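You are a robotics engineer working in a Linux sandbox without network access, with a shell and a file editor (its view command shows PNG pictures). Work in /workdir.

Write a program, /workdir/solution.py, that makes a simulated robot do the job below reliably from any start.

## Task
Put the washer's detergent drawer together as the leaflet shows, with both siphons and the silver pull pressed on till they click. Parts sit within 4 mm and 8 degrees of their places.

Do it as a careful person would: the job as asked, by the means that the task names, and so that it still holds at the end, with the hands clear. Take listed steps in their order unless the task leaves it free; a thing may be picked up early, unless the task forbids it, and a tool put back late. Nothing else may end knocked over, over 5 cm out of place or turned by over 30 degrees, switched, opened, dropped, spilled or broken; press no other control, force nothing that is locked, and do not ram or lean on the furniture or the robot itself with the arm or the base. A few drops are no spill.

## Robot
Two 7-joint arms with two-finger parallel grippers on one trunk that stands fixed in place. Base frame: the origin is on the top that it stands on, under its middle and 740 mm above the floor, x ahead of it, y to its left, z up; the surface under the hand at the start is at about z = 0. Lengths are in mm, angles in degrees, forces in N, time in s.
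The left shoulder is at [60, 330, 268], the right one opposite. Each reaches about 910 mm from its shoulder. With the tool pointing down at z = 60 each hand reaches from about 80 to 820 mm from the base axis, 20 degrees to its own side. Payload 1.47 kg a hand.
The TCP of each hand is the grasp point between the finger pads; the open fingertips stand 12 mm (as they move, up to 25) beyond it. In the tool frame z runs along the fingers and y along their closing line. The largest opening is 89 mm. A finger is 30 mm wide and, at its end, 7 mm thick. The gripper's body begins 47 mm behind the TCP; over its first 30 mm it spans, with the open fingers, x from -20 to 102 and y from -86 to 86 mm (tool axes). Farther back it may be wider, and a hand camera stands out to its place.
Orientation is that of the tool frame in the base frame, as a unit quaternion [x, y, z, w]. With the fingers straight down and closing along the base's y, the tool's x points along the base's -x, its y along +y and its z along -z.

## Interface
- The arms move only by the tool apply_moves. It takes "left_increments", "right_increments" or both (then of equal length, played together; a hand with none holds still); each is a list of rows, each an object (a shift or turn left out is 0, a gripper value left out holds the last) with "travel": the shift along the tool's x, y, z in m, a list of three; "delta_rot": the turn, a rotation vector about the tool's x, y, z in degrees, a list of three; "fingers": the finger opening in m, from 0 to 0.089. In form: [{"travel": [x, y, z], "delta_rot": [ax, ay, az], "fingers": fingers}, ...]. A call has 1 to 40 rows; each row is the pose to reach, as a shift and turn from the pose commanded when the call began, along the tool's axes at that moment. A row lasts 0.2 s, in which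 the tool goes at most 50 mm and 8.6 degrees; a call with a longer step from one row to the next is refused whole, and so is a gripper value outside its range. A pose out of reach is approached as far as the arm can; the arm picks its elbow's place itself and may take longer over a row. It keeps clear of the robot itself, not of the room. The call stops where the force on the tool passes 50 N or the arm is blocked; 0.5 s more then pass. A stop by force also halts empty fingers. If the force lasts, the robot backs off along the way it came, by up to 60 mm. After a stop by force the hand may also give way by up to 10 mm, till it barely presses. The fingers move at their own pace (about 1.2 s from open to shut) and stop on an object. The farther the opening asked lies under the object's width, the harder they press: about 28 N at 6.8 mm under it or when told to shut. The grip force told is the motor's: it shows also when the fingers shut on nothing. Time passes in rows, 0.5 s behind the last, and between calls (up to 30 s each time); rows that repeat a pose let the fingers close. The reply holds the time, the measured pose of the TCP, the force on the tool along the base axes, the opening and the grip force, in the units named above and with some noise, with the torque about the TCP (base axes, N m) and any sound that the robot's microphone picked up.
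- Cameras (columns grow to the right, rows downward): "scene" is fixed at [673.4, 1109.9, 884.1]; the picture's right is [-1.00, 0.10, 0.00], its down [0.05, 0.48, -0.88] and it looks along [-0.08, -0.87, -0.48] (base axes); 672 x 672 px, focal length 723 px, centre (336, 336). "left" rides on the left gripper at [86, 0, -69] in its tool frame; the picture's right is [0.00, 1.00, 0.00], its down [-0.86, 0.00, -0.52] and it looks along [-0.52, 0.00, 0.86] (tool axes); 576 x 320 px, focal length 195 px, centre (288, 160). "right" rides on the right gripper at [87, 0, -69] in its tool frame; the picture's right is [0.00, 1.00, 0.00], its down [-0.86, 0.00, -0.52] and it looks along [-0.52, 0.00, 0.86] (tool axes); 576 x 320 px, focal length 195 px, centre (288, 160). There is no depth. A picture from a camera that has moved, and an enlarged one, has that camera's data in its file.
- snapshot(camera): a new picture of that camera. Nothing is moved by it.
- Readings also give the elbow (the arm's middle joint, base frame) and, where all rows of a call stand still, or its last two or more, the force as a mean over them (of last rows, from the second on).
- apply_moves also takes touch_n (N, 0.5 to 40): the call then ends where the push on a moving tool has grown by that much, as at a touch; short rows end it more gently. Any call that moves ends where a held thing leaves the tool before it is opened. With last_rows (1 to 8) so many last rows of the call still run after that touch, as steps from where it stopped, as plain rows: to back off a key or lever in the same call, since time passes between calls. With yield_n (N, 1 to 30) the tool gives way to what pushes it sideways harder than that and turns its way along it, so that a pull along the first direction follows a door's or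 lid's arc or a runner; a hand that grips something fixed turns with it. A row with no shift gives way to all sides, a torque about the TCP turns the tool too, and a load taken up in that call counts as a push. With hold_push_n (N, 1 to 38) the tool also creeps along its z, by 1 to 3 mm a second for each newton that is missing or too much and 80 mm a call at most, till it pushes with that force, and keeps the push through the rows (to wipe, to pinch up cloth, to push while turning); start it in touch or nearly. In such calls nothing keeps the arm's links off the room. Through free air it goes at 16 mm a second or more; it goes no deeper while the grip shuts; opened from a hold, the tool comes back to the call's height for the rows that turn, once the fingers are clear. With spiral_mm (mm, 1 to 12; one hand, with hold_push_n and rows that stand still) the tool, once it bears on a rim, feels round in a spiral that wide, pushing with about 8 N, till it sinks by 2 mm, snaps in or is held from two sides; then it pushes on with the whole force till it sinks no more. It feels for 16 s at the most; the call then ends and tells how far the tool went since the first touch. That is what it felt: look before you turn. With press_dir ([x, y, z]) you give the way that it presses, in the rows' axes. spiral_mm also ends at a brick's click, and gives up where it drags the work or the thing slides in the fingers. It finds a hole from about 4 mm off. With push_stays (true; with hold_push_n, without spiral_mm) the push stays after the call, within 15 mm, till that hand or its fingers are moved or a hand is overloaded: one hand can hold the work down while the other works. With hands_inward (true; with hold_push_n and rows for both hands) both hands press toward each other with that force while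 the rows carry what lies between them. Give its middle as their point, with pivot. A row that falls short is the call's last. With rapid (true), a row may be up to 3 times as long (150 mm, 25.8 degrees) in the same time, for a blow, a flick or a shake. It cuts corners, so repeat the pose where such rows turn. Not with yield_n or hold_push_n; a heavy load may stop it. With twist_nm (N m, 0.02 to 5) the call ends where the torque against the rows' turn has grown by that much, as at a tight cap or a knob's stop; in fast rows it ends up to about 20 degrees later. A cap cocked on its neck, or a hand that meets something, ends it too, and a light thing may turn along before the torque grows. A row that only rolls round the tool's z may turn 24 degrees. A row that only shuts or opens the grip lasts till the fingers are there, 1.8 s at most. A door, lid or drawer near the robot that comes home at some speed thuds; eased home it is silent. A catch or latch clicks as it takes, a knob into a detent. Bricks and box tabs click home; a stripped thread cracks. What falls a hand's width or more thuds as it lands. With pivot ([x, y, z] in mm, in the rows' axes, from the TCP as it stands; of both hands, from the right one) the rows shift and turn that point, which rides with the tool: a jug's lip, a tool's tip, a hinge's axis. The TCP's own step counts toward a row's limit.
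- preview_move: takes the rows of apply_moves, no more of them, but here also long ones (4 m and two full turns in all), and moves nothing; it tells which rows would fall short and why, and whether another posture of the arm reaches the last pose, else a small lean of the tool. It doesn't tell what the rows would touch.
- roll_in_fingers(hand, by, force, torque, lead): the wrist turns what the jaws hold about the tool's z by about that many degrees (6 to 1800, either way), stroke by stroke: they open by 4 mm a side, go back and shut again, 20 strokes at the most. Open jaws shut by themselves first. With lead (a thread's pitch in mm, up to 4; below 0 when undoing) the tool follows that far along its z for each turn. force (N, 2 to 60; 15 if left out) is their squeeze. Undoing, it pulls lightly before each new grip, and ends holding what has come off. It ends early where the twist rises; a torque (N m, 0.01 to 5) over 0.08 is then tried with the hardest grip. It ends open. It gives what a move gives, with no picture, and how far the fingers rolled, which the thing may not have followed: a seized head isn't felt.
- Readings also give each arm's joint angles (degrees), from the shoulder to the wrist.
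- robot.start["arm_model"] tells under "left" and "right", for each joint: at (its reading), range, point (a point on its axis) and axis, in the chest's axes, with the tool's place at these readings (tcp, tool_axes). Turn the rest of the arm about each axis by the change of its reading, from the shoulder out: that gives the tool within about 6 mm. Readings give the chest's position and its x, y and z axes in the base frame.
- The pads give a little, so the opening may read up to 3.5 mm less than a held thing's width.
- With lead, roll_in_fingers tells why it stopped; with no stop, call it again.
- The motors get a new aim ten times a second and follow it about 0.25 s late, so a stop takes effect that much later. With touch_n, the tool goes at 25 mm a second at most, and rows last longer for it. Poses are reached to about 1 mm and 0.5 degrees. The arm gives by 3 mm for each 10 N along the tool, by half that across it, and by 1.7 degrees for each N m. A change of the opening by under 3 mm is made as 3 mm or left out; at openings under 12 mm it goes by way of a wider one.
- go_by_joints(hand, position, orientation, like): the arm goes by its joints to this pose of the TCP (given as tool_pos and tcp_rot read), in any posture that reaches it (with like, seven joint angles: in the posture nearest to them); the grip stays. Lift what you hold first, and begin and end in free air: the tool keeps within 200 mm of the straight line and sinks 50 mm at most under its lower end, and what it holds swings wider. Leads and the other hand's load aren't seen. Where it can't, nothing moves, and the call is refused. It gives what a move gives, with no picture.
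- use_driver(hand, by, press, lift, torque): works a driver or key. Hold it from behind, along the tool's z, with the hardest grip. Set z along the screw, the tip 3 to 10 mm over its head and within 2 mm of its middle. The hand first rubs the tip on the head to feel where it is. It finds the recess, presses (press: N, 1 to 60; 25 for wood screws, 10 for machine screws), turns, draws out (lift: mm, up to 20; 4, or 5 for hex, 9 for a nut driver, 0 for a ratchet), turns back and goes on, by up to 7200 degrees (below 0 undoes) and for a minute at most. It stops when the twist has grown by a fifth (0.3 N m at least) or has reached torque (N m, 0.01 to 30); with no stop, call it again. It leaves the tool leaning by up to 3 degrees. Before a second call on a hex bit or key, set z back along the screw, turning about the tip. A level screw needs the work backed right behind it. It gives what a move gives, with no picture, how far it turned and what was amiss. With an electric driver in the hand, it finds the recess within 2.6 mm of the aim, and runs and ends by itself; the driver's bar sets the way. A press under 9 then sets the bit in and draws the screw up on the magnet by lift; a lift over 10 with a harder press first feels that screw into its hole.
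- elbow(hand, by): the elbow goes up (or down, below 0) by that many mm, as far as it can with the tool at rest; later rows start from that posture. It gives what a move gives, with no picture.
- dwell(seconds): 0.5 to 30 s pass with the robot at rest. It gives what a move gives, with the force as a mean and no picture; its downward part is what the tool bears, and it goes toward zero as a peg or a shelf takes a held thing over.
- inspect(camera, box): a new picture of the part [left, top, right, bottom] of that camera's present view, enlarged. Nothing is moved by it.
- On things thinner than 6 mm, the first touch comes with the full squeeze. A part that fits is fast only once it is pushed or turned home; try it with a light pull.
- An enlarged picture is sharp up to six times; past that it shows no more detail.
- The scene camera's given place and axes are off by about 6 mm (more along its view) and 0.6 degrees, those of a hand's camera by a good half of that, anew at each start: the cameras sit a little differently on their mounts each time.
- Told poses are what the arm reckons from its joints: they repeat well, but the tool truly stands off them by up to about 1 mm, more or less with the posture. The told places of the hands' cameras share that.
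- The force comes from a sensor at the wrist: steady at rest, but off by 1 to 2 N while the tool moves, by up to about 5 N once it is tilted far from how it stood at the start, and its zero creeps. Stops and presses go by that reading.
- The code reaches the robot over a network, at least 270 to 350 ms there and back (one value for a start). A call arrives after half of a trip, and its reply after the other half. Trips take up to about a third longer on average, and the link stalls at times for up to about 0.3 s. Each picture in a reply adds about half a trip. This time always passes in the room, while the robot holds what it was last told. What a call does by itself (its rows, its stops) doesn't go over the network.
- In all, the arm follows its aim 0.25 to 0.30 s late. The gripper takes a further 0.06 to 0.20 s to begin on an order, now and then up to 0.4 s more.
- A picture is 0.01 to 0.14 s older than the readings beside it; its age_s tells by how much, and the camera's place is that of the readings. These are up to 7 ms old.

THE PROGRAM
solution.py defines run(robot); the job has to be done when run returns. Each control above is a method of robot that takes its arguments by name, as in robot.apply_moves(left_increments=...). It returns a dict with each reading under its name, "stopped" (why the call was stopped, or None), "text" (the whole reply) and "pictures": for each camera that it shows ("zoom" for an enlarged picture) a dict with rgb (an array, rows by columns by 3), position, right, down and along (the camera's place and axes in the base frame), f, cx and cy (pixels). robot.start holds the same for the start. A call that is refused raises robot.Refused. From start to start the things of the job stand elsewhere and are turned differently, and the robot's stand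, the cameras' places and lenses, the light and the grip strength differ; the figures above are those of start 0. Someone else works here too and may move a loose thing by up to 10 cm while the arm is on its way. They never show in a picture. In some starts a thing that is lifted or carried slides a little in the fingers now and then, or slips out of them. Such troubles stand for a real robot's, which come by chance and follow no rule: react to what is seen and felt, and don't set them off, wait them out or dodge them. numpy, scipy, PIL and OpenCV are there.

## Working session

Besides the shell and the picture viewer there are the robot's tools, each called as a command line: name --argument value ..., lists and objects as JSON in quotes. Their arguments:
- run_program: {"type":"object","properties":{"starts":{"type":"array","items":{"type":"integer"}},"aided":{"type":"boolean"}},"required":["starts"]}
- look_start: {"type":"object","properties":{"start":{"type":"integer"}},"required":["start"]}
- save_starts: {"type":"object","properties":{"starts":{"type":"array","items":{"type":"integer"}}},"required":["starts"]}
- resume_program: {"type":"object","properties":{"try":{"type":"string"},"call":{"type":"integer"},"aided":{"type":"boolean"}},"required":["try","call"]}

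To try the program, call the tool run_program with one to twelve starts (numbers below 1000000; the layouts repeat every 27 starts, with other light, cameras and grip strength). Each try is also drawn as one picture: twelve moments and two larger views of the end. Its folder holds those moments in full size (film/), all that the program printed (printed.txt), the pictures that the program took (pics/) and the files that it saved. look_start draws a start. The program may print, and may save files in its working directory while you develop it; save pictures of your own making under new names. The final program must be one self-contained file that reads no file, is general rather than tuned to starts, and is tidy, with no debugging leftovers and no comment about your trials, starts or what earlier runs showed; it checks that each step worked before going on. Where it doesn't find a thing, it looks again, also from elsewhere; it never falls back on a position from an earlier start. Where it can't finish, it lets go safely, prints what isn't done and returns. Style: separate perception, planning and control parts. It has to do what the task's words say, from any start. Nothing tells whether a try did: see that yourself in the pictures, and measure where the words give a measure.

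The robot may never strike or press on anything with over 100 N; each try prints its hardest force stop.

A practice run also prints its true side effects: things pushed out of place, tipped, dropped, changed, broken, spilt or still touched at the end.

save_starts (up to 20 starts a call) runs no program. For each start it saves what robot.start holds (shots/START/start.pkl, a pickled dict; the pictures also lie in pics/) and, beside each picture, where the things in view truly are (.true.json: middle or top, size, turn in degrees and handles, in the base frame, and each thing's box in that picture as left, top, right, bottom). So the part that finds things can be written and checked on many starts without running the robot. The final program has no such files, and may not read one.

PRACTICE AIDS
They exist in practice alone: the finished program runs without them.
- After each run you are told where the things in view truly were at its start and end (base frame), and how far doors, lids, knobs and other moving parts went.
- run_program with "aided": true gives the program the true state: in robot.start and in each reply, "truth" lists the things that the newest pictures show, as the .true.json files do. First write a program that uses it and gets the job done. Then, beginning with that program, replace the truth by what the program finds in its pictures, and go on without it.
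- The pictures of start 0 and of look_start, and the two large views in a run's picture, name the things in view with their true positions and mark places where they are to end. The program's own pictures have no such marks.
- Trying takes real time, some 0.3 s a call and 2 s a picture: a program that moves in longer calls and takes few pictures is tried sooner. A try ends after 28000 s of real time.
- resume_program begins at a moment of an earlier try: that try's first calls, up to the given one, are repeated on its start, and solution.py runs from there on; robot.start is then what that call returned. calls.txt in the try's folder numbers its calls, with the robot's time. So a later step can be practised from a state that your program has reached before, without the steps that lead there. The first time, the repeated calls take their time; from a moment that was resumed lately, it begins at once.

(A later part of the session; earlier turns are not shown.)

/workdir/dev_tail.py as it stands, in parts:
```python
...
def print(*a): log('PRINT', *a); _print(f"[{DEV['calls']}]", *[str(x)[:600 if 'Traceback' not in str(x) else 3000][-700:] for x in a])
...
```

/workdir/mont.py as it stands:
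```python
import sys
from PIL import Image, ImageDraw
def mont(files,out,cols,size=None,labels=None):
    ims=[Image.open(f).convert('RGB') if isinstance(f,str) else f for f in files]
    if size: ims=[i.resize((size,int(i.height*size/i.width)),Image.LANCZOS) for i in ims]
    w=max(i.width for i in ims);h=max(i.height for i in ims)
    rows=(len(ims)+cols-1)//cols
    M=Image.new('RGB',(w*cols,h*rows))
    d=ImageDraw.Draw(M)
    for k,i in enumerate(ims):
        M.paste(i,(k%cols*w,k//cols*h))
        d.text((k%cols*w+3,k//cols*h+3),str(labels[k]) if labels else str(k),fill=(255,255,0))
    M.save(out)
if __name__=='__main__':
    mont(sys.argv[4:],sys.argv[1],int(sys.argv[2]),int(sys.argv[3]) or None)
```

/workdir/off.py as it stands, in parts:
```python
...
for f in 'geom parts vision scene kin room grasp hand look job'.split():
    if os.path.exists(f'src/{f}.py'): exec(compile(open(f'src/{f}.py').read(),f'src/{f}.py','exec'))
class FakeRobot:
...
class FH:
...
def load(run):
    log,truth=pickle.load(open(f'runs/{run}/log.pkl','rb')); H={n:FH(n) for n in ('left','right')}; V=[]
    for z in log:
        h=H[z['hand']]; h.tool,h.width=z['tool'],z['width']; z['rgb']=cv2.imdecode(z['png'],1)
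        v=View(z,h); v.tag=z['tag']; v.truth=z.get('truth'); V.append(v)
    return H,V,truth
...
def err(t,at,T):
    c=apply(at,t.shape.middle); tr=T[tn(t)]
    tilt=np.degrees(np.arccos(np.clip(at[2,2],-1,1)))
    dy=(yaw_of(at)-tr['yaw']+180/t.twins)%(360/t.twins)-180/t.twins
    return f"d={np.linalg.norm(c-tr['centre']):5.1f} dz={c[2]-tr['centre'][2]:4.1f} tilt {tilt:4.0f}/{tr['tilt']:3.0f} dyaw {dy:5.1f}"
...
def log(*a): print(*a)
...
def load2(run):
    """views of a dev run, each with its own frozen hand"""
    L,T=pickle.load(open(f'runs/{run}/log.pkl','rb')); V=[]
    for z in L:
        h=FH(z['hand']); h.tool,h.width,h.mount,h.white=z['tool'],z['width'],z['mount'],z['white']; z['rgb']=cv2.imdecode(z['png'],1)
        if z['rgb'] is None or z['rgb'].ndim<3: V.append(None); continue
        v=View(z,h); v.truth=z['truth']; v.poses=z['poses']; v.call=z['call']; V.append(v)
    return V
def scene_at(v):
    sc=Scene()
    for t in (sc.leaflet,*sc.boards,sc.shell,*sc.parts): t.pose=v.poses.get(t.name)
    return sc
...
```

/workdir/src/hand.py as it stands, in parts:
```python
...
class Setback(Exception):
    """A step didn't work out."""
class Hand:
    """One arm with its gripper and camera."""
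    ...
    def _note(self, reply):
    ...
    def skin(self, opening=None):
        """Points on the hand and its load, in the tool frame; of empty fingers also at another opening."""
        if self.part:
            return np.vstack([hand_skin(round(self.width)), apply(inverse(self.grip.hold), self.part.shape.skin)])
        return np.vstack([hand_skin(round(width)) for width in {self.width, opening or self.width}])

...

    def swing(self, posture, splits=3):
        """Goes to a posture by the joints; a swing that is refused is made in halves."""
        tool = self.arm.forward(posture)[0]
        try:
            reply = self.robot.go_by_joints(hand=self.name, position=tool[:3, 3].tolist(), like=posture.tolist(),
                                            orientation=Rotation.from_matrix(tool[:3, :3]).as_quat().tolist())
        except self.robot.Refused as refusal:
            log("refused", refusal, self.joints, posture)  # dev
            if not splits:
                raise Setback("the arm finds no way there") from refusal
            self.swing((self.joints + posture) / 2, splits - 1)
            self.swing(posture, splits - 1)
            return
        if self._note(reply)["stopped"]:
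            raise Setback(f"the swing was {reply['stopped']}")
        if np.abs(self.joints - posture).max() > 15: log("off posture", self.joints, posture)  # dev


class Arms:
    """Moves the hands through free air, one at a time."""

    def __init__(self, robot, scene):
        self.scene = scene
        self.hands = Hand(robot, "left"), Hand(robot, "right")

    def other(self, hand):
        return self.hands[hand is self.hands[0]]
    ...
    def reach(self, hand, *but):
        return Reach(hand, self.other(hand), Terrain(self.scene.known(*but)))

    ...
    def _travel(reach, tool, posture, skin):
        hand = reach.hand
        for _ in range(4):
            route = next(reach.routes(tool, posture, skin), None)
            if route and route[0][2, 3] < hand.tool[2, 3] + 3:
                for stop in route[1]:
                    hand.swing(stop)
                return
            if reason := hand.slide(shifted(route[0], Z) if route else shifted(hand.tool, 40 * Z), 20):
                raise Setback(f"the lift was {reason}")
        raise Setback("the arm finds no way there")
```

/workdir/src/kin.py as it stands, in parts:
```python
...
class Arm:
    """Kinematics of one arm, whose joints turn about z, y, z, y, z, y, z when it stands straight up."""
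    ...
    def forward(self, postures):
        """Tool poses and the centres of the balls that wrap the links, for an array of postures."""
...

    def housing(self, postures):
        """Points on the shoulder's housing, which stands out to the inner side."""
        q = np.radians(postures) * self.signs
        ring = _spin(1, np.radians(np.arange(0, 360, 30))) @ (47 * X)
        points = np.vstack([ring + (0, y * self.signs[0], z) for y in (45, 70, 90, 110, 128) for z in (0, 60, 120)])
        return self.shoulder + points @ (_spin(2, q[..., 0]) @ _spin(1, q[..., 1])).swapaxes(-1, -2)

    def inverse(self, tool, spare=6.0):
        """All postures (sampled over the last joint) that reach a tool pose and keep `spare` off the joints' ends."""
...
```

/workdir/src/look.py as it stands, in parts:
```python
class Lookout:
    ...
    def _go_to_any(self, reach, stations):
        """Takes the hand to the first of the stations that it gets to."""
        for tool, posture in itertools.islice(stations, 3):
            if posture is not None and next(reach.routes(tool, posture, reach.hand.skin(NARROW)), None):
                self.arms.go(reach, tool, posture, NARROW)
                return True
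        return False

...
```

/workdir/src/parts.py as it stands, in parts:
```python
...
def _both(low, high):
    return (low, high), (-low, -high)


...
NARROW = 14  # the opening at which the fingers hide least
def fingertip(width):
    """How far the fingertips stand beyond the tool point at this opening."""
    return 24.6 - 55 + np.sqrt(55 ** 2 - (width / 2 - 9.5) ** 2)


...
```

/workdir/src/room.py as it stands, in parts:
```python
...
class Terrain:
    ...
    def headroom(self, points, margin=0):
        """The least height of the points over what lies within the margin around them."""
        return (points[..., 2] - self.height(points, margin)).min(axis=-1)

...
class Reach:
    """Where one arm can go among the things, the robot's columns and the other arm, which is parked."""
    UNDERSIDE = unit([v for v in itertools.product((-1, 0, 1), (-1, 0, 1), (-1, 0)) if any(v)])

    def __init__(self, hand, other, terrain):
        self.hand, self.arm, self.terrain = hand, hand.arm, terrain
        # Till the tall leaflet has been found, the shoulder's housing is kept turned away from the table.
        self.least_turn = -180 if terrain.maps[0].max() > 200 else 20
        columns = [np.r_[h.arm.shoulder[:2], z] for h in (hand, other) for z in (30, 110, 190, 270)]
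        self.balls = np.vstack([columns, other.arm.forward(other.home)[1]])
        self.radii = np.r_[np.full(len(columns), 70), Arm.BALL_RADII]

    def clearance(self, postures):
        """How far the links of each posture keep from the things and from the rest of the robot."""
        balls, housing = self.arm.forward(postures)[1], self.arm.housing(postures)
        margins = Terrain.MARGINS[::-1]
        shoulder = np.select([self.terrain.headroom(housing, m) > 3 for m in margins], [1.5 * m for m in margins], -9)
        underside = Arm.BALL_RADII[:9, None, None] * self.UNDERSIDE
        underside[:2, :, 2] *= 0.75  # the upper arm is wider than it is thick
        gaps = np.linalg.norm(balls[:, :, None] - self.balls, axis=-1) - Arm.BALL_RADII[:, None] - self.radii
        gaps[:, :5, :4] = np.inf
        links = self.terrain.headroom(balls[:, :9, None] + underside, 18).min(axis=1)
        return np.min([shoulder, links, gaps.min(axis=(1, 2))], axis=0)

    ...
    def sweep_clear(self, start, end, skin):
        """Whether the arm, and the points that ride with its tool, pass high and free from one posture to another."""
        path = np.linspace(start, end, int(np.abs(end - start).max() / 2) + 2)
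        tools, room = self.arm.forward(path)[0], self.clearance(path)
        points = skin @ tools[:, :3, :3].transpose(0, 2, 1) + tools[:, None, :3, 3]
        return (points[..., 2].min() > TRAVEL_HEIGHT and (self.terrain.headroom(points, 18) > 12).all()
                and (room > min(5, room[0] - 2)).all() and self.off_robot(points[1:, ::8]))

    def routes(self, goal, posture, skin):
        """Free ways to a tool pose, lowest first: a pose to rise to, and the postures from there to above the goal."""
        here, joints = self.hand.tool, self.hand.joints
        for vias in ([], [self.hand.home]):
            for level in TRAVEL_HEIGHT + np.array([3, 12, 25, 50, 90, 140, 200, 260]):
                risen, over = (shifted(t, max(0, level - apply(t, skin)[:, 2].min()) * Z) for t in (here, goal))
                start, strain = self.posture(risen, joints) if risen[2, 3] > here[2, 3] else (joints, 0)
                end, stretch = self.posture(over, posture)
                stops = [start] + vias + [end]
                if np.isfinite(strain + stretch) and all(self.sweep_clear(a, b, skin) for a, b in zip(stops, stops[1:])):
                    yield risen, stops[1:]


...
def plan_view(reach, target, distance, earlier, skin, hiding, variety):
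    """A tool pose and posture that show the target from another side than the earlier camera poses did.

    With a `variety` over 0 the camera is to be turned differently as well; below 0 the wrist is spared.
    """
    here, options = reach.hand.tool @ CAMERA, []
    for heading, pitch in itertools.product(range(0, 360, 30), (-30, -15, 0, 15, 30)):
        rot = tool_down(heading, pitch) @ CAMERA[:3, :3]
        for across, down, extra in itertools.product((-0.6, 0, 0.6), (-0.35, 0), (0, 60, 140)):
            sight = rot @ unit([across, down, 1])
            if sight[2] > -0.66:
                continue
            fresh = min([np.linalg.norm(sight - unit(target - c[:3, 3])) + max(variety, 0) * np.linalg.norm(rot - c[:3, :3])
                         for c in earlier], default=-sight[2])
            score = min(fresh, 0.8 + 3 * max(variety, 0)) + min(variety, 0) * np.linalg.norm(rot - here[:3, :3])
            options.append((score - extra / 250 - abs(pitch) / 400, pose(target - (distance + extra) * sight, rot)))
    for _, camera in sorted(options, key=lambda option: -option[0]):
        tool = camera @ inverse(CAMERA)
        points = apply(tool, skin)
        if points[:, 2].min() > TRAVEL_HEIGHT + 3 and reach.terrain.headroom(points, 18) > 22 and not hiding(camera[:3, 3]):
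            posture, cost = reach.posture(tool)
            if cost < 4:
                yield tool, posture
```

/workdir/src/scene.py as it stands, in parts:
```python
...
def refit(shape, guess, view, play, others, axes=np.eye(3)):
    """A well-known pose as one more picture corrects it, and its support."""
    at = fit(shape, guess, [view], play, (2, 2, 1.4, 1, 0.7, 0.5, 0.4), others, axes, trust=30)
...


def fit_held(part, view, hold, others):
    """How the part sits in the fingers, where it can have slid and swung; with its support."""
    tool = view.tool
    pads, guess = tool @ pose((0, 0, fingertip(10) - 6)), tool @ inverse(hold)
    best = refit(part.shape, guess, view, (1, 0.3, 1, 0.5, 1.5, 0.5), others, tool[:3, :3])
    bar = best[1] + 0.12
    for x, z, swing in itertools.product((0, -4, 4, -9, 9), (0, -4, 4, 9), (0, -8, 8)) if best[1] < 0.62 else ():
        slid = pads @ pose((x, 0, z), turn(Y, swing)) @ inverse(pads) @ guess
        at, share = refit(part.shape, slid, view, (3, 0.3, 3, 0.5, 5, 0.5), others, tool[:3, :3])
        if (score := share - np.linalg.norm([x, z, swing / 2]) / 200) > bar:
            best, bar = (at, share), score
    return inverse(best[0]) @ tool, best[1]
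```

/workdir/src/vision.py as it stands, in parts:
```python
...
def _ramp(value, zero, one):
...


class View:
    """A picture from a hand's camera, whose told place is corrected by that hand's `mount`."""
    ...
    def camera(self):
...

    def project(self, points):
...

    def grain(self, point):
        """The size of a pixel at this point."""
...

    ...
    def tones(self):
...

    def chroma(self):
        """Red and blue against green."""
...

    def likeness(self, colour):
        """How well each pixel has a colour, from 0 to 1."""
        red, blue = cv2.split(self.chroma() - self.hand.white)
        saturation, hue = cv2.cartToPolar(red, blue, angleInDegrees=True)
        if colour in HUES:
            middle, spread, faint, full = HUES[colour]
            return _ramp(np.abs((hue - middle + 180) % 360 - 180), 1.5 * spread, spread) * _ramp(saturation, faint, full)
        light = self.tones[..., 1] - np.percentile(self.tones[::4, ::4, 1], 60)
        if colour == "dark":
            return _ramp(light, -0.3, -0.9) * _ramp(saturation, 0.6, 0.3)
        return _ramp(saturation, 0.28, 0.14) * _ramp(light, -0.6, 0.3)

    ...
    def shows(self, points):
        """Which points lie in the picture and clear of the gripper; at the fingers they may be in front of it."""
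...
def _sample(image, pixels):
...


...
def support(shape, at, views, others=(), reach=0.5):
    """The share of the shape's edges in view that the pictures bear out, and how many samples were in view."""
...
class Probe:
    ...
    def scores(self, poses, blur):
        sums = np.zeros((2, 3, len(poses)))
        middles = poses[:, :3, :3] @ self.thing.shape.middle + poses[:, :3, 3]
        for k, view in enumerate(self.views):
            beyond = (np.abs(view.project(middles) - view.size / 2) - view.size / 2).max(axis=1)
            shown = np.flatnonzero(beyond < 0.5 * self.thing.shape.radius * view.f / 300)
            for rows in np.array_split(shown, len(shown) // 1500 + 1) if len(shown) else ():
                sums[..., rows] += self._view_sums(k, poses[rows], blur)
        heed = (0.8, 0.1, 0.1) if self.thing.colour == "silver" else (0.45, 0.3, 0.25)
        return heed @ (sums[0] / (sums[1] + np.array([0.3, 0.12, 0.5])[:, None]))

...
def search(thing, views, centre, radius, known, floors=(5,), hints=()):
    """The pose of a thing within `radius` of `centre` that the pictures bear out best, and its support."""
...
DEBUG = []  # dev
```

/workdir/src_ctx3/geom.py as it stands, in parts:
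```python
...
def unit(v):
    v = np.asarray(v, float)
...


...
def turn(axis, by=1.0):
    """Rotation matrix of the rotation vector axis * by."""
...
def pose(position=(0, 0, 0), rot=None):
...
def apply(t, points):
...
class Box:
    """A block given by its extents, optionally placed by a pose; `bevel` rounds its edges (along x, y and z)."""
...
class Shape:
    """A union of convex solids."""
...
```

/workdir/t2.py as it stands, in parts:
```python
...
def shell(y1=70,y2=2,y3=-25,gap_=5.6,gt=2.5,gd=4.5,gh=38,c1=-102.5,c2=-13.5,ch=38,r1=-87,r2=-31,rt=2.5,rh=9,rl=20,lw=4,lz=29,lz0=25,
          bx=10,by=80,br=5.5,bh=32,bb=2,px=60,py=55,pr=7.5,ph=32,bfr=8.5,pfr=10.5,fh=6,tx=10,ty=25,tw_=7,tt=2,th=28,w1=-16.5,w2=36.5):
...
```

View /workdir/pics/m.png

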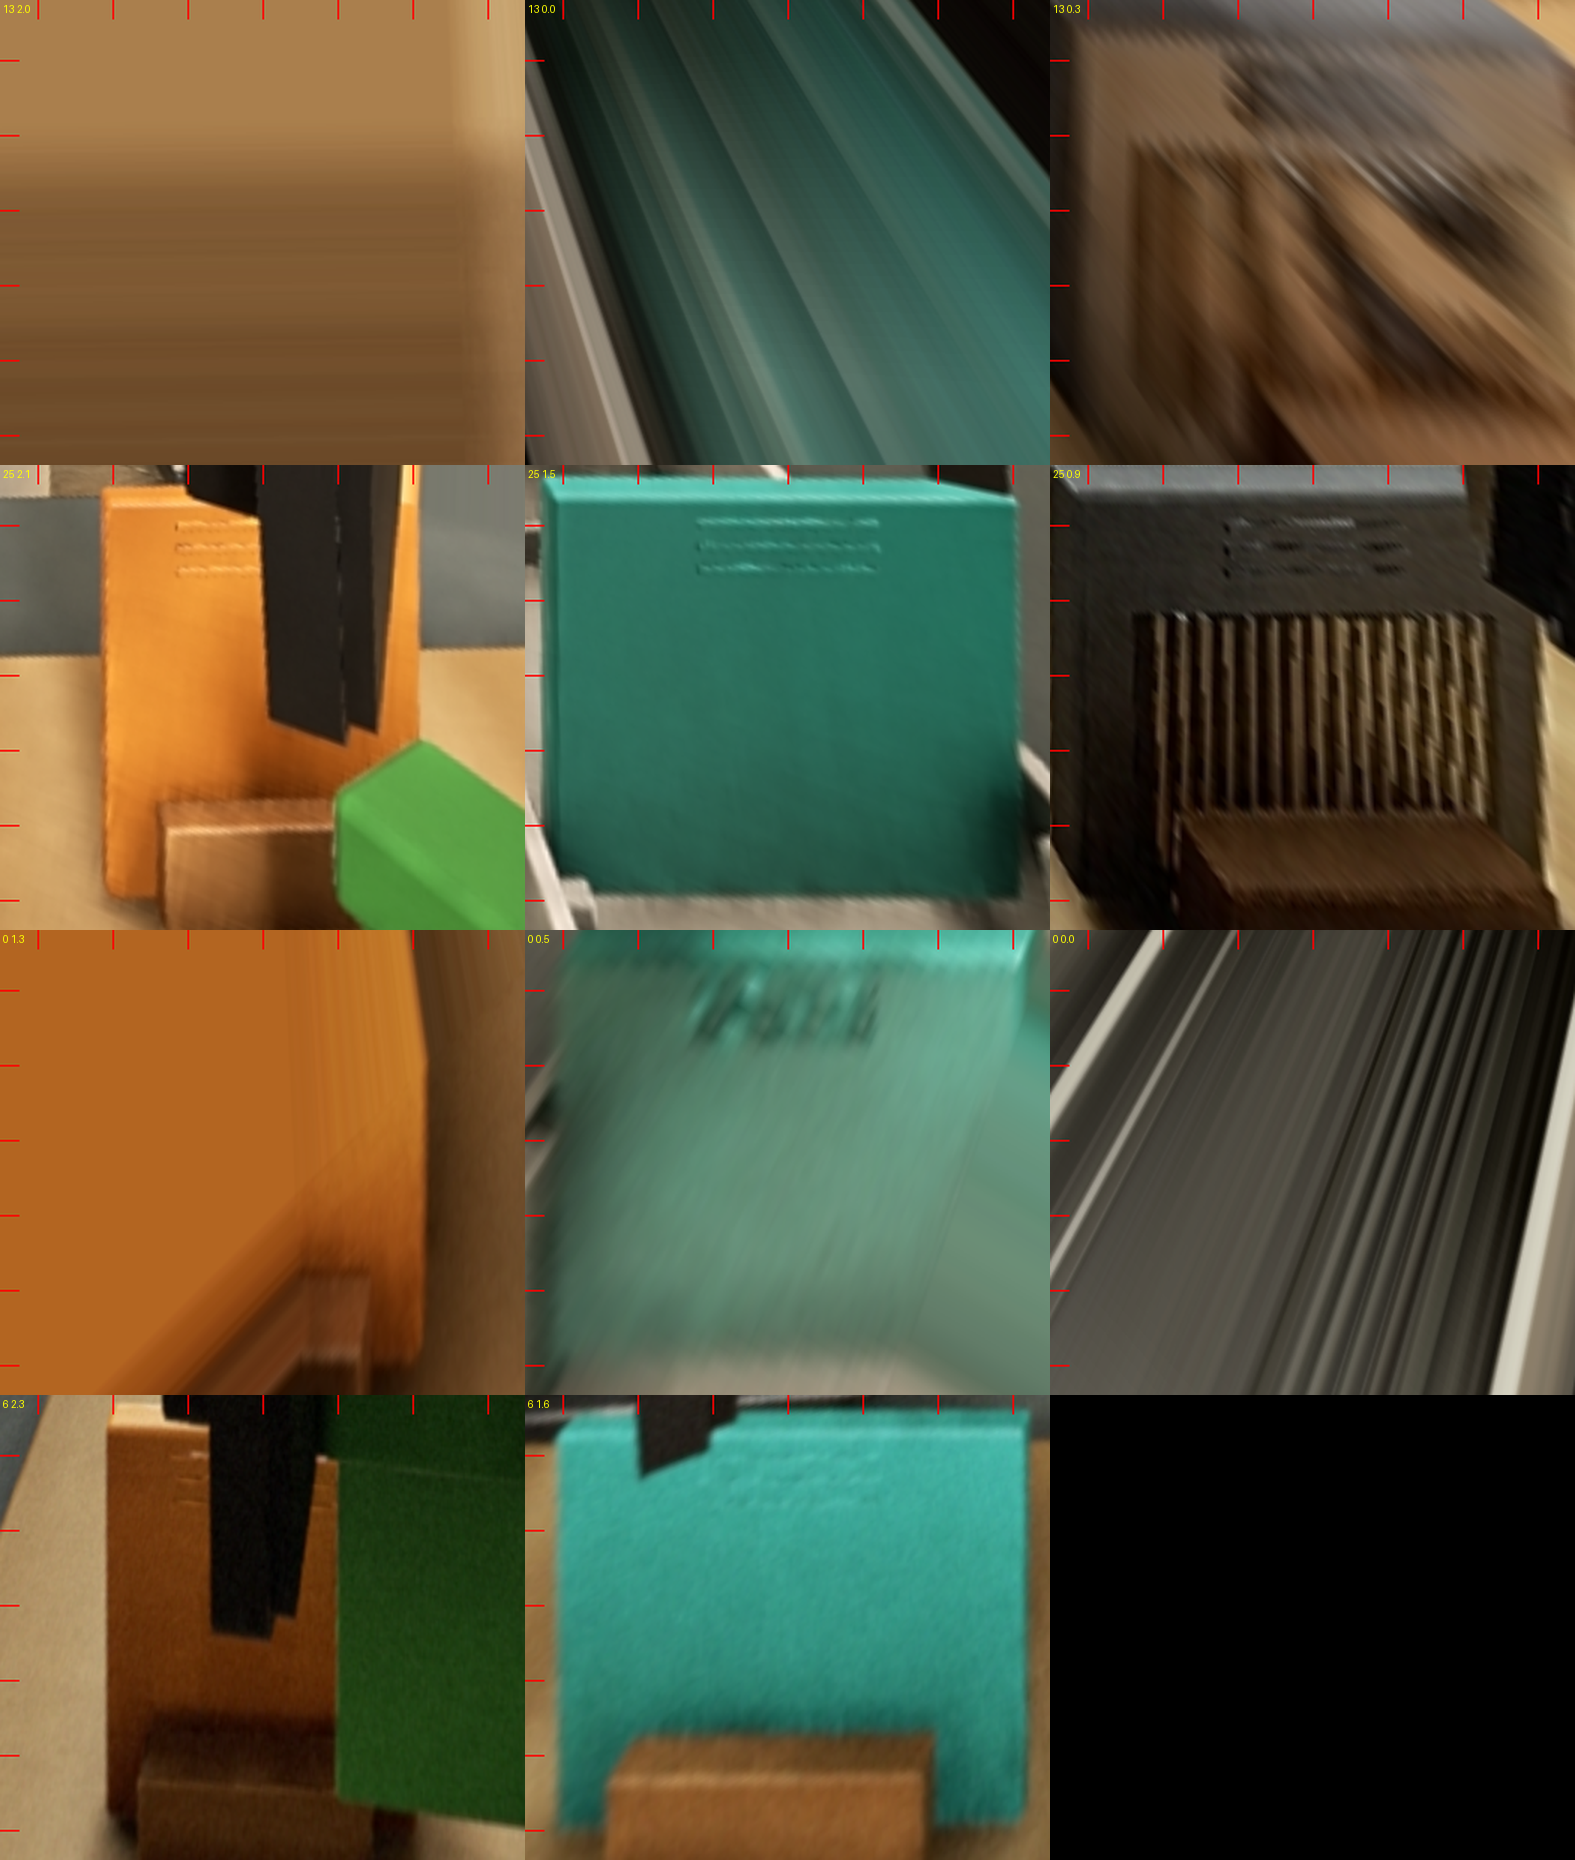

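```bash
cd /workdir; export OMP_NUM_THREADS=1 OPENBLAS_NUM_THREADS=1; cat > t21.py <<'E'
exec(open('off.py').read())
ims=[]; lab=[]
for run in sorted(glob.glob('runs/017_start*')):
    L,T=pickle.load(open(run+'/log.pkl','rb')); best=None
    for z in L:
        if 'leaf' in z:
            h=FH(z['hand']); h.tool,h.width=z['tool'],z['width']; z['rgb']=cv2.imdecode(z['png'],1); v=View(z,h)
            xs,ss=np.meshgrid(np.arange(85,195,0.4),np.arange(95,0,-0.4))
            P=apply(z['leaf']@pose((0,-98,4),turn(X,-30)),np.dstack([xs,0*xs,ss])); q=v.grain(P[100,100])
            if best is None or q<best[0]: best=q,_sample(v.rgb,v.project(P))
    if best: ims.append(Image.fromarray(best[1])); lab.append(run[9:])
mont(ims,'pics/m.png',4,330,lab)
E
python t21.py
```

```text
(no output)
```

View /workdir/pics/m.png

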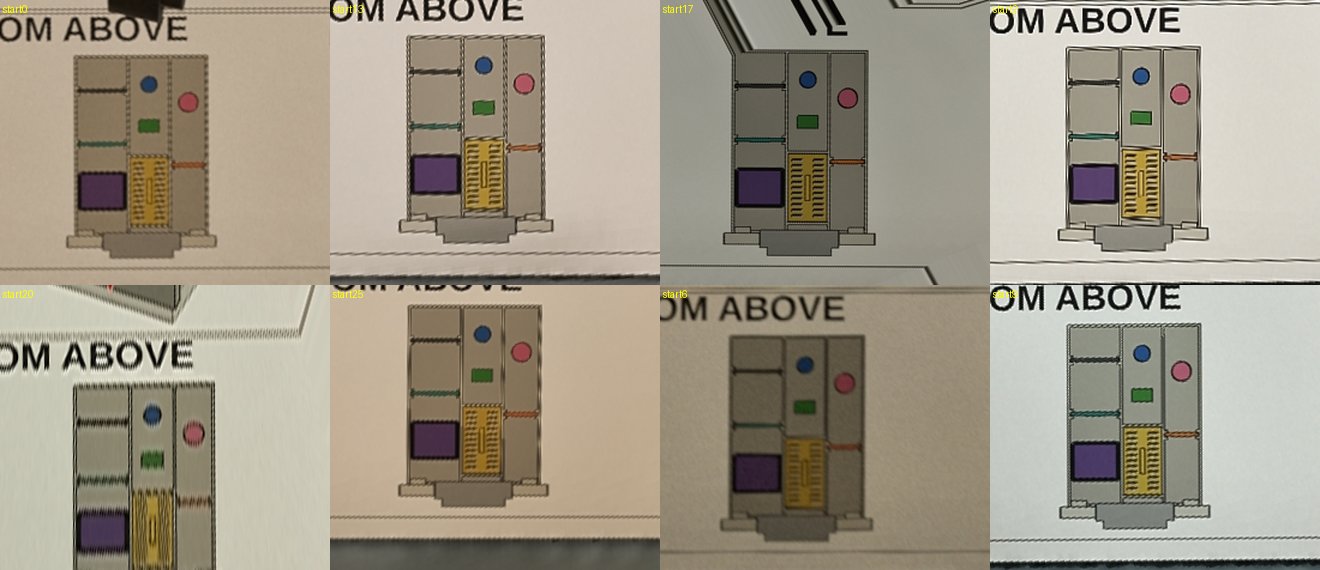

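View /workdir/start0/pics/000_scene.png

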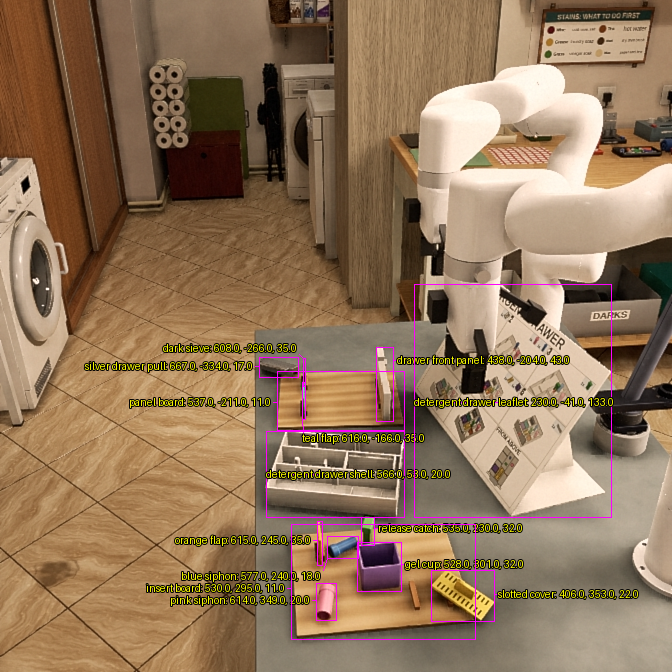

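```bash
cd /workdir; export OMP_NUM_THREADS=1 OPENBLAS_NUM_THREADS=1; cat > t22.py <<'E'
exec(open('off.py').read())
import re
seen=set()
for f in sorted(glob.glob('runs/017_start*/log.txt')):
    n=int(f.split('start')[1].split('/')[0]); R=FakeRobot(1)
    for l in open(f):
        if 'refused' in l or 'off posture' in l:
            a,b=[np.array(x.split(),float) for x in re.findall(r'\[([-\d. ]+)\]',l)[-2:]]
            if (k:=(n,tuple(b.round(-1)))) in seen: continue
            seen.add(k); arm=Hand(R,'right').arm
            tcp=arm.forward(np.linspace(a,b,21))[0][:,:3,3]
            print(n,l.split(']')[1][:22],a.round(),b.round(),'bow',np.linalg.norm(tcp-np.linspace(tcp[0],tcp[-1],21),axis=1).max().round(),'sink',(min(tcp[0,2],tcp[-1,2])-tcp[:,2].min()).round())
ims=[]
for run in ('017_start25','017_start0','017_start2'):
    V=load2(run); c=[]
    for i,v in enumerate(V[:-1]):
        if v is None or 'dark sieve' not in v.poses: continue
        sc=scene_at(v); p=sc.parts[5]
        if np.linalg.norm(p.middle-sc.shell.middle)>110 or not v.shows(apply(p.pose,[(-30,0,0),(30,0,50)])).all(): continue
        d=v.camera[:3,3]-p.middle; c.append((abs(unit(d)@p.pose[:3,1])/v.grain(p.middle),i,p))
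    for q,i,p in sorted(c,key=lambda r:-r[0])[:2]:
        v=V[i]; at=p.pose; s=np.sign(apply(inverse(at),v.camera[:3,3])[1])
        xs,zs=np.meshgrid(np.arange(-35,35,0.2),np.arange(58,-4,-0.2))
        im=_sample(v.rgb,v.project(apply(at,np.dstack([xs,0*xs+s*1.9,zs])))); im=(255*(im/255)**0.6).astype(np.uint8)
        for z in range(0,60,10): cv2.line(im,(0,int((58-z)*5)),(12,int((58-z)*5)),(255,0,0),1)
        ims.append(Image.fromarray(im))
mont(ims,'pics/m.png',3,350)
E
python t22.py | head -40
```

```text
0  refused it found no w [ 10.  19.  -3. 109. -23.  52. -81.] [ 68.  46. -21.  85. -57.  71. 123.] bow 42.0 sink 14.0
13  refused it found no w [ -21.    1.   38.  125.  -22.   44. -118.] [ 75.  51. -25.  70. -28. 110. 132.] bow 68.0 sink 48.0
2  refused it found no w [ 11.   4.  -7. 124.  23.  53.  78.] [  -0.   26.    6.  114.   61.   81. -141.] bow 26.0 sink 14.0
20  refused it found no w [   5.   26.    6.   91.  -21.   50. -127.] [ -37.   19.   26.  113.   48.   91. -135.] bow 84.0 sink 59.0
20  refused it found no w [-27. -34.  -2. 126.  -1.  88.  36.] [ 61.  15.  20.  98.  -2.  58. 132.] bow 227.0 sink 0.0
20  refused it found no w [-28. -34.  -2. 126.  -1.  88.  36.] [ 61.  15.  20.  98.  -2.  59. 132.] bow 226.0 sink 0.0
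25  refused it found no w [ 31.  -2. -30. 143.  36.  18. 121.] [   1.   65.   11.   42.   35.  115. -129.] bow 87.0 sink 13.0
25  off posture [ -1. -2. [ -1.  -3.  10. 141.   1.  41. 125.] [ 16.  -3.  -7. 141.  -1.  41. 126.] bow 0.0 sink 0.0
6  refused it found no w [-1. 23. -2. 73. 13. 92. 57.] [ 147.  -34.  -11.  148.  -13.   52. -156.] bow 278.0 sink 0.0
6  refused it found no w [ 14. -18.   3.  75.   1. 123.  78.] [ 130.  -17.   -9.   75.   -3.  122. -150.] bow 97.0 sink 0.0
9  refused it found no w [ -5.  70.   5.  20.   7. 106.  34.] [  -8.   48.   -5.   77.   49.  108. -141.] bow 19.0 sink 13.0
9  refused it found no w [ -5.  70.   5.  20.   7. 106.  34.] [ -7.  59.  -0.  49.  28. 107. -54.] bow 5.0 sink 0.0
9  refused it found no w [ -5.  70.   5.  20.   7. 106.  34.] [ -6.  64.   2.  35.  18. 107. -10.] bow 1.0 sink 0.0
```

View /workdir/pics/m.png

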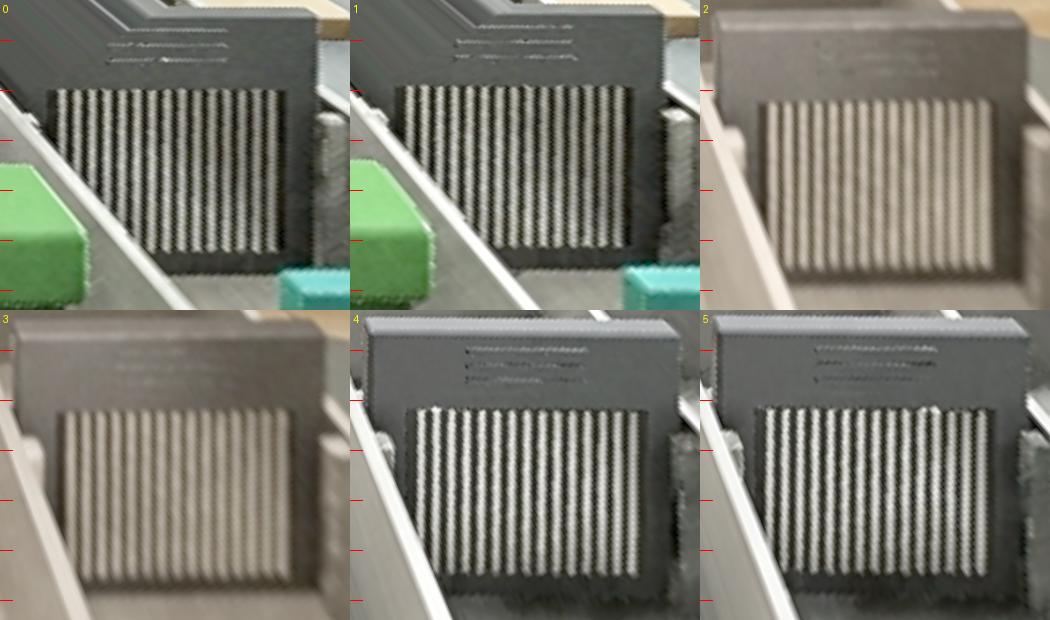

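```bash
cd /workdir; rm -rf src_ctx4; cp -r src src_ctx4
python - <<'E'
import re
def sub(f,a,b,n=1):
    s=open(f'src/{f}.py').read(); assert s.count(a)>=1,(f,a); assert n!=1 or s.count(a)==1,(f,a,s.count(a)); open(f'src/{f}.py','w').write(s.replace(a,b))
# ---- kin: legs
sub('kin','''    def housing(self, postures):''','''    def stops(self, start, end):
        """Postures on the way from one to another, so close together that the robot takes the direct way between them."""
        path = np.linspace(start, end, 21)
        tcp = self.forward(path)[0][:, :3, 3]
        bow = np.linalg.norm(tcp - np.linspace(tcp[0], tcp[-1], 21), axis=1).max()
        if bow < 110 and tcp[:, 2].min() > tcp[[0, -1], 2].min() - 30 and np.abs(end - start).max() < 160:
            return [end]
        # With the upper arm upright two joints are in line, and the posture that the robot picks is uncertain.
        middle = path[max(range(6, 15), key=lambda k: min(abs(path[k, 1]), 15) - abs(k - 10))]
        return self.stops(start, middle) + self.stops(middle, end)

    def housing(self, postures):''')
# ---- room
sub('room','''"""Where one arm can go among the things, the robot's columns and the other arm, which is parked."""''','''"""Where one arm can go among the things, the robot's columns and mast, and the other arm, which is parked."""''')
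sub('room','''        self.balls = np.vstack([columns, other''','''        columns += [(-20, 0, z) for z in range(30, 700, 80)]
        self.balls = np.vstack([columns, other''')
sub('room','[1.5 * m for m in margins], -9)','[2 * m - 10 for m in margins], -10)')
sub('room','(self.terrain.headroom(points, 18) > 12).all()','(self.terrain.headroom(points, 26) > 22).all()')
sub('room','''    def routes(self, goal, posture, skin):
        """Free ways to a tool pose, lowest first: a pose to rise to, and the postures from there to above the goal."""
        here, joints = self.hand.tool, self.hand.joints
''','''    def route(self, goal, posture, skin, origin=None):
        """The lowest free way to a tool pose, if any: a pose to rise to, and the postures from there to above the goal."""
        here, joints = origin or (self.hand.tool, self.hand.joints)
''')
sub('room','''                    yield risen, stops[1:]
''','''                    return risen, stops[1:]
        return None
''')
sub('room','reach.terrain.headroom(points, 18) > 22 and','reach.terrain.headroom(points, 26) > 30 and')
# ---- hand
s=open('src/hand.py').read(); i=s.index('    def swing(self'); j=s.index('class Arms')
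s=s[:i]+'''    def swing(self, posture, splits=3):
        """Goes to a posture by the joints; a leg of the way that is refused is made in halves."""
        for stop in self.arm.stops(self.joints, posture):
            tool = self.arm.forward(stop)[0]
            try:
                reply = self.robot.go_by_joints(hand=self.name, position=tool[:3, 3].tolist(), like=stop.tolist(),
                                                orientation=Rotation.from_matrix(tool[:3, :3]).as_quat().tolist())
            except self.robot.Refused as refusal:
                log("refused", refusal, self.joints, stop)  # dev
                if not splits:
                    raise Setback("the arm finds no way there") from refusal
                self.swing((self.joints + stop) / 2, splits - 1)
                self.swing(stop, splits - 1)
                continue
            if self._note(reply)["stopped"]:
                raise Setback(f"the swing was {reply['stopped']}")
            if np.abs(self.joints - stop).max() > 15: log("off posture", self.joints, stop)  # dev


'''+s[j:]
s=s.replace("route = next(reach.routes(tool, posture, skin), None)","route = reach.route(tool, posture, skin)")
open('src/hand.py','w').write(s)
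sub('look','next(reach.routes(tool, posture, reach.hand.skin(NARROW)), None)','reach.route(tool, posture, reach.hand.skin(NARROW))')
# ---- scene: held fit
s=open('src/scene.py').read(); i=s.index('def fit_held')
s=s[:i]+'''def fit_held(part, view, hold, others):
    """How the part sits in the fingers, where it can have sunk or, if that doesn't fit, slid and swung; with its support."""
    tool = view.tool
    pads, guess, down = tool @ pose((0, 0, fingertip(10) - 6)), tool @ inverse(hold), -unit(tool[2, :3] * (1, 0, 1))
    sinkings = [(pose(by * down), (1, 1, 1, 0.7, 1.2, 0.7), by / 150) for by in (0, 3, 6, 9)]
    slidings = [(pose((x, 0, z), turn(Y, swing)), (3, 1, 3, 0.7, 5, 0.7), 0.12 + np.linalg.norm([x, z, swing / 2]) / 200)
                for x, z, swing in itertools.product((0, -4, 4, -9, 9), (0, -4, 4, 9), (0, -10, 10))]
    results = []
    for changes in (sinkings, slidings):
        for change, play, doubt in changes:
            at, share = refit(part.shape, pads @ change @ inverse(pads) @ guess, view, play, others, tool[:3, :3])
            results.append((share - doubt, inverse(at) @ tool, share))
        _, hold, share = max(results, key=lambda result: result[0])
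        if share > 0.55:
            break
    return hold, share
'''
open('src/scene.py','w').write(s)
E
grep -n "routes(" src/*.py
```

```text
(no output)
```

```bash
cd /workdir; export OMP_NUM_THREADS=1 OPENBLAS_NUM_THREADS=1; cat > ed.py <<'E'
def sub(f,a,b,n=1):
    p=f if '.' in f else f'src/{f}.py'
    s=open(p).read(); assert s.count(a)==n,(f,a,s.count(a)); open(p,'w').write(s.replace(a,b))
def between(f,start,end,new):
    p=f if '.' in f else f'src/{f}.py'
    s=open(p).read(); i=s.index(start); j=s.index(end,i) if end else len(s); open(p,'w').write(s[:i]+new+s[j:])
E
cat > t23.py <<'E'
exec(open('off.py').read())
mode=sys.argv[1]
old=View.likeness
def new(self,colour):
    if colour!='dark': return old(self,colour)
    red, blue = cv2.split(self.chroma() - self.hand.white); sat=np.hypot(red,blue)
    light = self.tones[..., 1] - np.percentile(self.tones[::4, ::4, 1], 60)
    return _ramp(light, 0.35, -0.1) * _ramp(sat, 0.45, 0.2)
if 'L' in mode: View.likeness=new
def sieve():
    frame=[Box(xs,(-1.9,1.9),(0,53.6),0.5) for xs in _both(24,31)]+[Box((-25,25),(-1.9,1.9),zs,0.5) for zs in ((0,4.5),(38,53.6))]
    return Shape(frame+[Box((-25,25),(-0.5,0.5),(4,39))],2.5)
for run in sorted(glob.glob('runs/017_start*')):
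    V=load2(run[5:]); k=[i for i,v in enumerate(V) if v and 'gel cup' in v.poses][0]
    views=[v for v in V[9:k] if v and v.f<300 and 'leaflet' in v.poses]
    for v in views:
        w=[w for w in V[k:] if w.hand.name==v.hand.name][0]; v.hand.mount,v.hand.white=w.hand.mount,w.hand.white
    sc=scene_at(V[k]); p=sc.parts[5]
    if 'W' in mode: p.shape=sieve()
    if 'S' in mode: p.rests=p.rests+(turn(Y,90),)
    known=[t for t in sc.known() if t not in sc.parts[5:]]; t0=time.time()
    at,sh=search(p,views,p.board.middle,240,known,(4,))
    print(mode,run[9:],round(sh,2),[round(r[0],2) for r in DEBUG[:6]],err(p,at,V[k].truth),round(time.time()-t0,1))
E
(python t23.py - > o1.txt; python t23.py L >> o1.txt) & (python t23.py LW > o2.txt; python t23.py W >> o2.txt); wait; cat o1.txt o2.txt | sed 's/np.float64//g; s/[()]//g'
```

```text
- start0 0.54 [1.67, 1.66, 1.54, 1.31, 1.07, 0.98] d=  2.2 dz=-2.1 tilt    1/  0 dyaw  -0.5 4.5
- start13 0.56 [1.79, 1.75, 1.42, 1.32, 1.3, 1.28] d=  2.2 dz=-1.7 tilt    1/  0 dyaw   0.6 2.8
- start17 0.54 [1.67, 1.67, 1.56, 1.18, 1.14, 1.06] d=  1.8 dz=-1.5 tilt    1/  0 dyaw  -0.9 3.4
- start2 0.55 [1.86, 1.81, 1.65, 1.43, 1.41, 0.99] d=  1.3 dz=-0.7 tilt    1/  0 dyaw  -0.4 4.0
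- start20 0.61 [1.7, 1.52, 1.14, 0.64, 0.52, 0.36] d=  1.1 dz= 0.3 tilt    1/  0 dyaw   0.6 2.9
- start25 0.45 [1.47, 1.46, 1.45, 1.43, 1.43, 1.43] d=167.3 dz= 4.2 tilt    1/  0 dyaw   0.0 3.1
- start6 0.32 [1.01, 0.98, 0.94, 0.75, 0.66, 0.65] d=173.9 dz=-25.9 tilt   91/  0 dyaw -89.8 2.9
- start9 0.58 [1.72, 1.72, 1.35, 0.94, 0.78, 0.74] d=  1.8 dz=-1.8 tilt    1/  0 dyaw  -0.7 4.0
L start0 0.37 [1.38, 1.27, 1.04, 1.02, 0.98, 0.97] d=118.9 dz=-29.5 tilt   75/  0 dyaw   3.5 7.3
L start13 0.54 [1.91, 1.89, 1.64, 1.58, 1.57, 1.53] d=  1.8 dz= 1.1 tilt    2/  0 dyaw   0.3 4.6
L start17 0.55 [1.88, 1.88, 1.75, 1.35, 1.33, 1.31] d=  1.8 dz=-1.5 tilt    1/  0 dyaw  -0.9 4.8
L start2 0.55 [1.99, 1.98, 1.52, 1.49, 1.43, 1.42] d=  1.2 dz=-0.6 tilt    0/  0 dyaw  -0.1 5.1
L start20 0.62 [1.91, 1.9, 1.37, 1.36, 1.36, 1.33] d=  1.0 dz= 0.1 tilt    1/  0 dyaw   0.6 4.7
L start25 0.55 [1.91, 1.9, 1.72, 1.71, 1.69, 1.67] d=  1.3 dz=-1.1 tilt    0/  0 dyaw   0.5 4.3
L start6 0.4 [1.47, 1.46, 1.45, 1.45, 1.4, 1.39] d=180.6 dz=-5.1 tilt    9/  0 dyaw  65.0 3.7
L start9 0.6 [1.87, 1.85, 1.42, 1.38, 1.31, 1.27] d=  2.4 dz=-2.4 tilt    0/  0 dyaw  -0.2 5.0
LW start0 0.56 [1.95, 1.95, 1.67, 1.5, 1.35, 1.34] d=  1.5 dz=-1.5 tilt    0/  0 dyaw  -0.3 7.5
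LW start13 0.51 [1.9, 1.86, 1.75, 1.69, 1.65, 1.6] d=  1.8 dz= 1.3 tilt    2/  0 dyaw  -0.1 4.9
LW start17 0.53 [1.9, 1.9, 1.71, 1.51, 1.48, 1.42] d=  1.6 dz=-1.3 tilt    1/  0 dyaw  -0.7 4.8
LW start2 0.53 [1.99, 1.95, 1.62, 1.61, 1.52, 1.44] d=  1.0 dz=-0.7 tilt    1/  0 dyaw   0.5 5.4
LW start20 0.61 [1.96, 1.94, 1.4, 1.35, 1.34, 1.25] d=  0.7 dz=-0.3 tilt    1/  0 dyaw   0.3 5.0
LW start25 0.53 [1.91, 1.91, 1.69, 1.66, 1.28, 1.27] d=  1.3 dz=-1.0 tilt    1/  0 dyaw   0.4 4.6
LW start6 0.38 [1.44, 1.43, 1.42, 1.41, 1.41, 1.39] d=184.2 dz=-5.4 tilt    9/  0 dyaw  65.6 4.1
LW start9 0.29 [1.1, 1.1, 0.97, 0.96, 0.89, 0.86] d=233.9 dz=-32.4 tilt   81/  0 dyaw   1.4 5.4
W start0 0.56 [1.77, 1.77, 1.58, 1.44, 1.26, 1.23] d=  1.6 dz=-1.6 tilt    0/  0 dyaw  -0.4 4.8
W start13 0.5 [1.7, 1.69, 1.27, 1.16, 1.09, 1.09] d=  1.5 dz=-0.9 tilt    1/  0 dyaw  -0.3 3.1
W start17 0.38 [1.31, 1.24, 1.18, 1.14, 1.1, 0.97] d=208.6 dz= 7.1 tilt   12/  0 dyaw -87.2 3.7
W start2 0.54 [1.83, 1.69, 1.68, 1.29, 1.28, 1.26] d=  1.2 dz=-0.8 tilt    0/  0 dyaw   0.0 4.5
W start20 0.35 [1.16, 0.7, 0.64, 0.54, 0.51, 0.48] d= 77.6 dz=-1.0 tilt   41/  0 dyaw  47.5 3.4
W start25 0.53 [1.66, 1.58, 1.47, 1.45, 1.3, 1.27] d=  1.3 dz=-1.0 tilt    0/  0 dyaw   0.3 3.4
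W start6 0.3 [1.01, 1.0, 0.96, 0.96, 0.7, 0.7] d=173.9 dz=-25.5 tilt   92/  0 dyaw -89.9 3.1
W start9 0.56 [1.68, 1.66, 1.22, 0.82, 0.69, 0.69] d=  2.6 dz=-2.6 tilt    2/  0 dyaw   0.6 4.2
```

```bash
cd /workdir; export OMP_NUM_THREADS=1 OPENBLAS_NUM_THREADS=1; python - <<'E'
exec(open('ed.py').read())
sub('vision','''heed = (0.8, 0.1, 0.1) if self.thing.colour == "silver" else''','''heed = (0.8, 0.1, 0.1) if self.thing.colour in ("silver", "dark") else''')
sub('vision','''            return _ramp(light, -0.3, -0.9) * _ramp(saturation, 0.6, 0.3)''','''            return _ramp(light, 0.35, -0.1) * _ramp(saturation, 0.45, 0.2)''')
E
python t23.py - > o1.txt & python t23.py W > o2.txt; wait; cat o1.txt o2.txt | sed 's/np.float64//g; s/[()]//g'
```

```text
- start0 0.56 [1.87, 1.86, 1.85, 1.84, 1.69, 1.47] d=100.6 dz=-1.2 tilt    1/  0 dyaw  -0.7 7.0
- start13 0.55 [1.98, 1.94, 1.83, 1.77, 1.53, 1.52] d=  1.8 dz= 1.1 tilt    2/  0 dyaw   0.4 4.3
- start17 0.67 [1.98, 1.93, 1.88, 1.88, 1.74, 1.55] d=100.3 dz=-0.6 tilt    1/  0 dyaw  -0.9 4.4
- start2 0.63 [2.11, 2.1, 2.02, 1.97, 1.75, 1.46] d= 98.8 dz=-0.2 tilt    1/  0 dyaw   0.4 4.8
- start20 0.62 [1.94, 1.93, 1.44, 1.36, 1.35, 1.27] d=  0.9 dz=-0.4 tilt    0/  0 dyaw   0.2 4.5
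- start25 0.64 [1.99, 1.91, 1.91, 1.78, 1.78, 1.75] d=100.4 dz=-0.6 tilt    1/  0 dyaw   0.7 4.2
- start6 0.46 [1.74, 1.73, 1.72, 1.69, 1.48, 1.48] d=100.1 dz= 0.5 tilt    1/  0 dyaw  -0.8 3.5
- start9 0.58 [1.83, 1.81, 1.73, 1.68, 1.44, 1.1] d=  2.8 dz=-2.8 tilt    2/  0 dyaw   0.2 5.0
W start0 0.56 [1.97, 1.97, 1.71, 1.64, 1.58, 1.48] d=  1.6 dz=-1.5 tilt    0/  0 dyaw  -0.4 8.0
W start13 0.5 [1.9, 1.87, 1.58, 1.57, 1.49, 1.47] d=  1.6 dz= 1.2 tilt    2/  0 dyaw  -0.1 4.8
W start17 0.63 [1.89, 1.88, 1.88, 1.84, 1.69, 1.46] d=100.3 dz=-0.8 tilt    0/  0 dyaw  -0.9 4.7
W start2 0.53 [2.02, 2.02, 1.98, 1.95, 1.58, 1.57] d=  1.2 dz=-0.8 tilt    0/  0 dyaw  -0.1 5.2
W start20 0.6 [1.94, 1.84, 1.38, 1.31, 1.28, 1.25] d=  0.8 dz= 0.2 tilt    1/  0 dyaw   0.5 4.7
W start25 0.53 [1.9, 1.9, 1.79, 1.77, 1.74, 1.66] d=  1.4 dz=-1.0 tilt    0/  0 dyaw   0.4 4.5
W start6 0.49 [1.76, 1.72, 1.52, 1.48, 1.46, 1.44] d=  2.8 dz=-2.6 tilt    1/  0 dyaw  -0.5 3.8
W start9 0.56 [1.82, 1.77, 1.73, 1.72, 1.33, 1.04] d=  2.6 dz=-2.6 tilt    2/  0 dyaw   0.7 5.2
```

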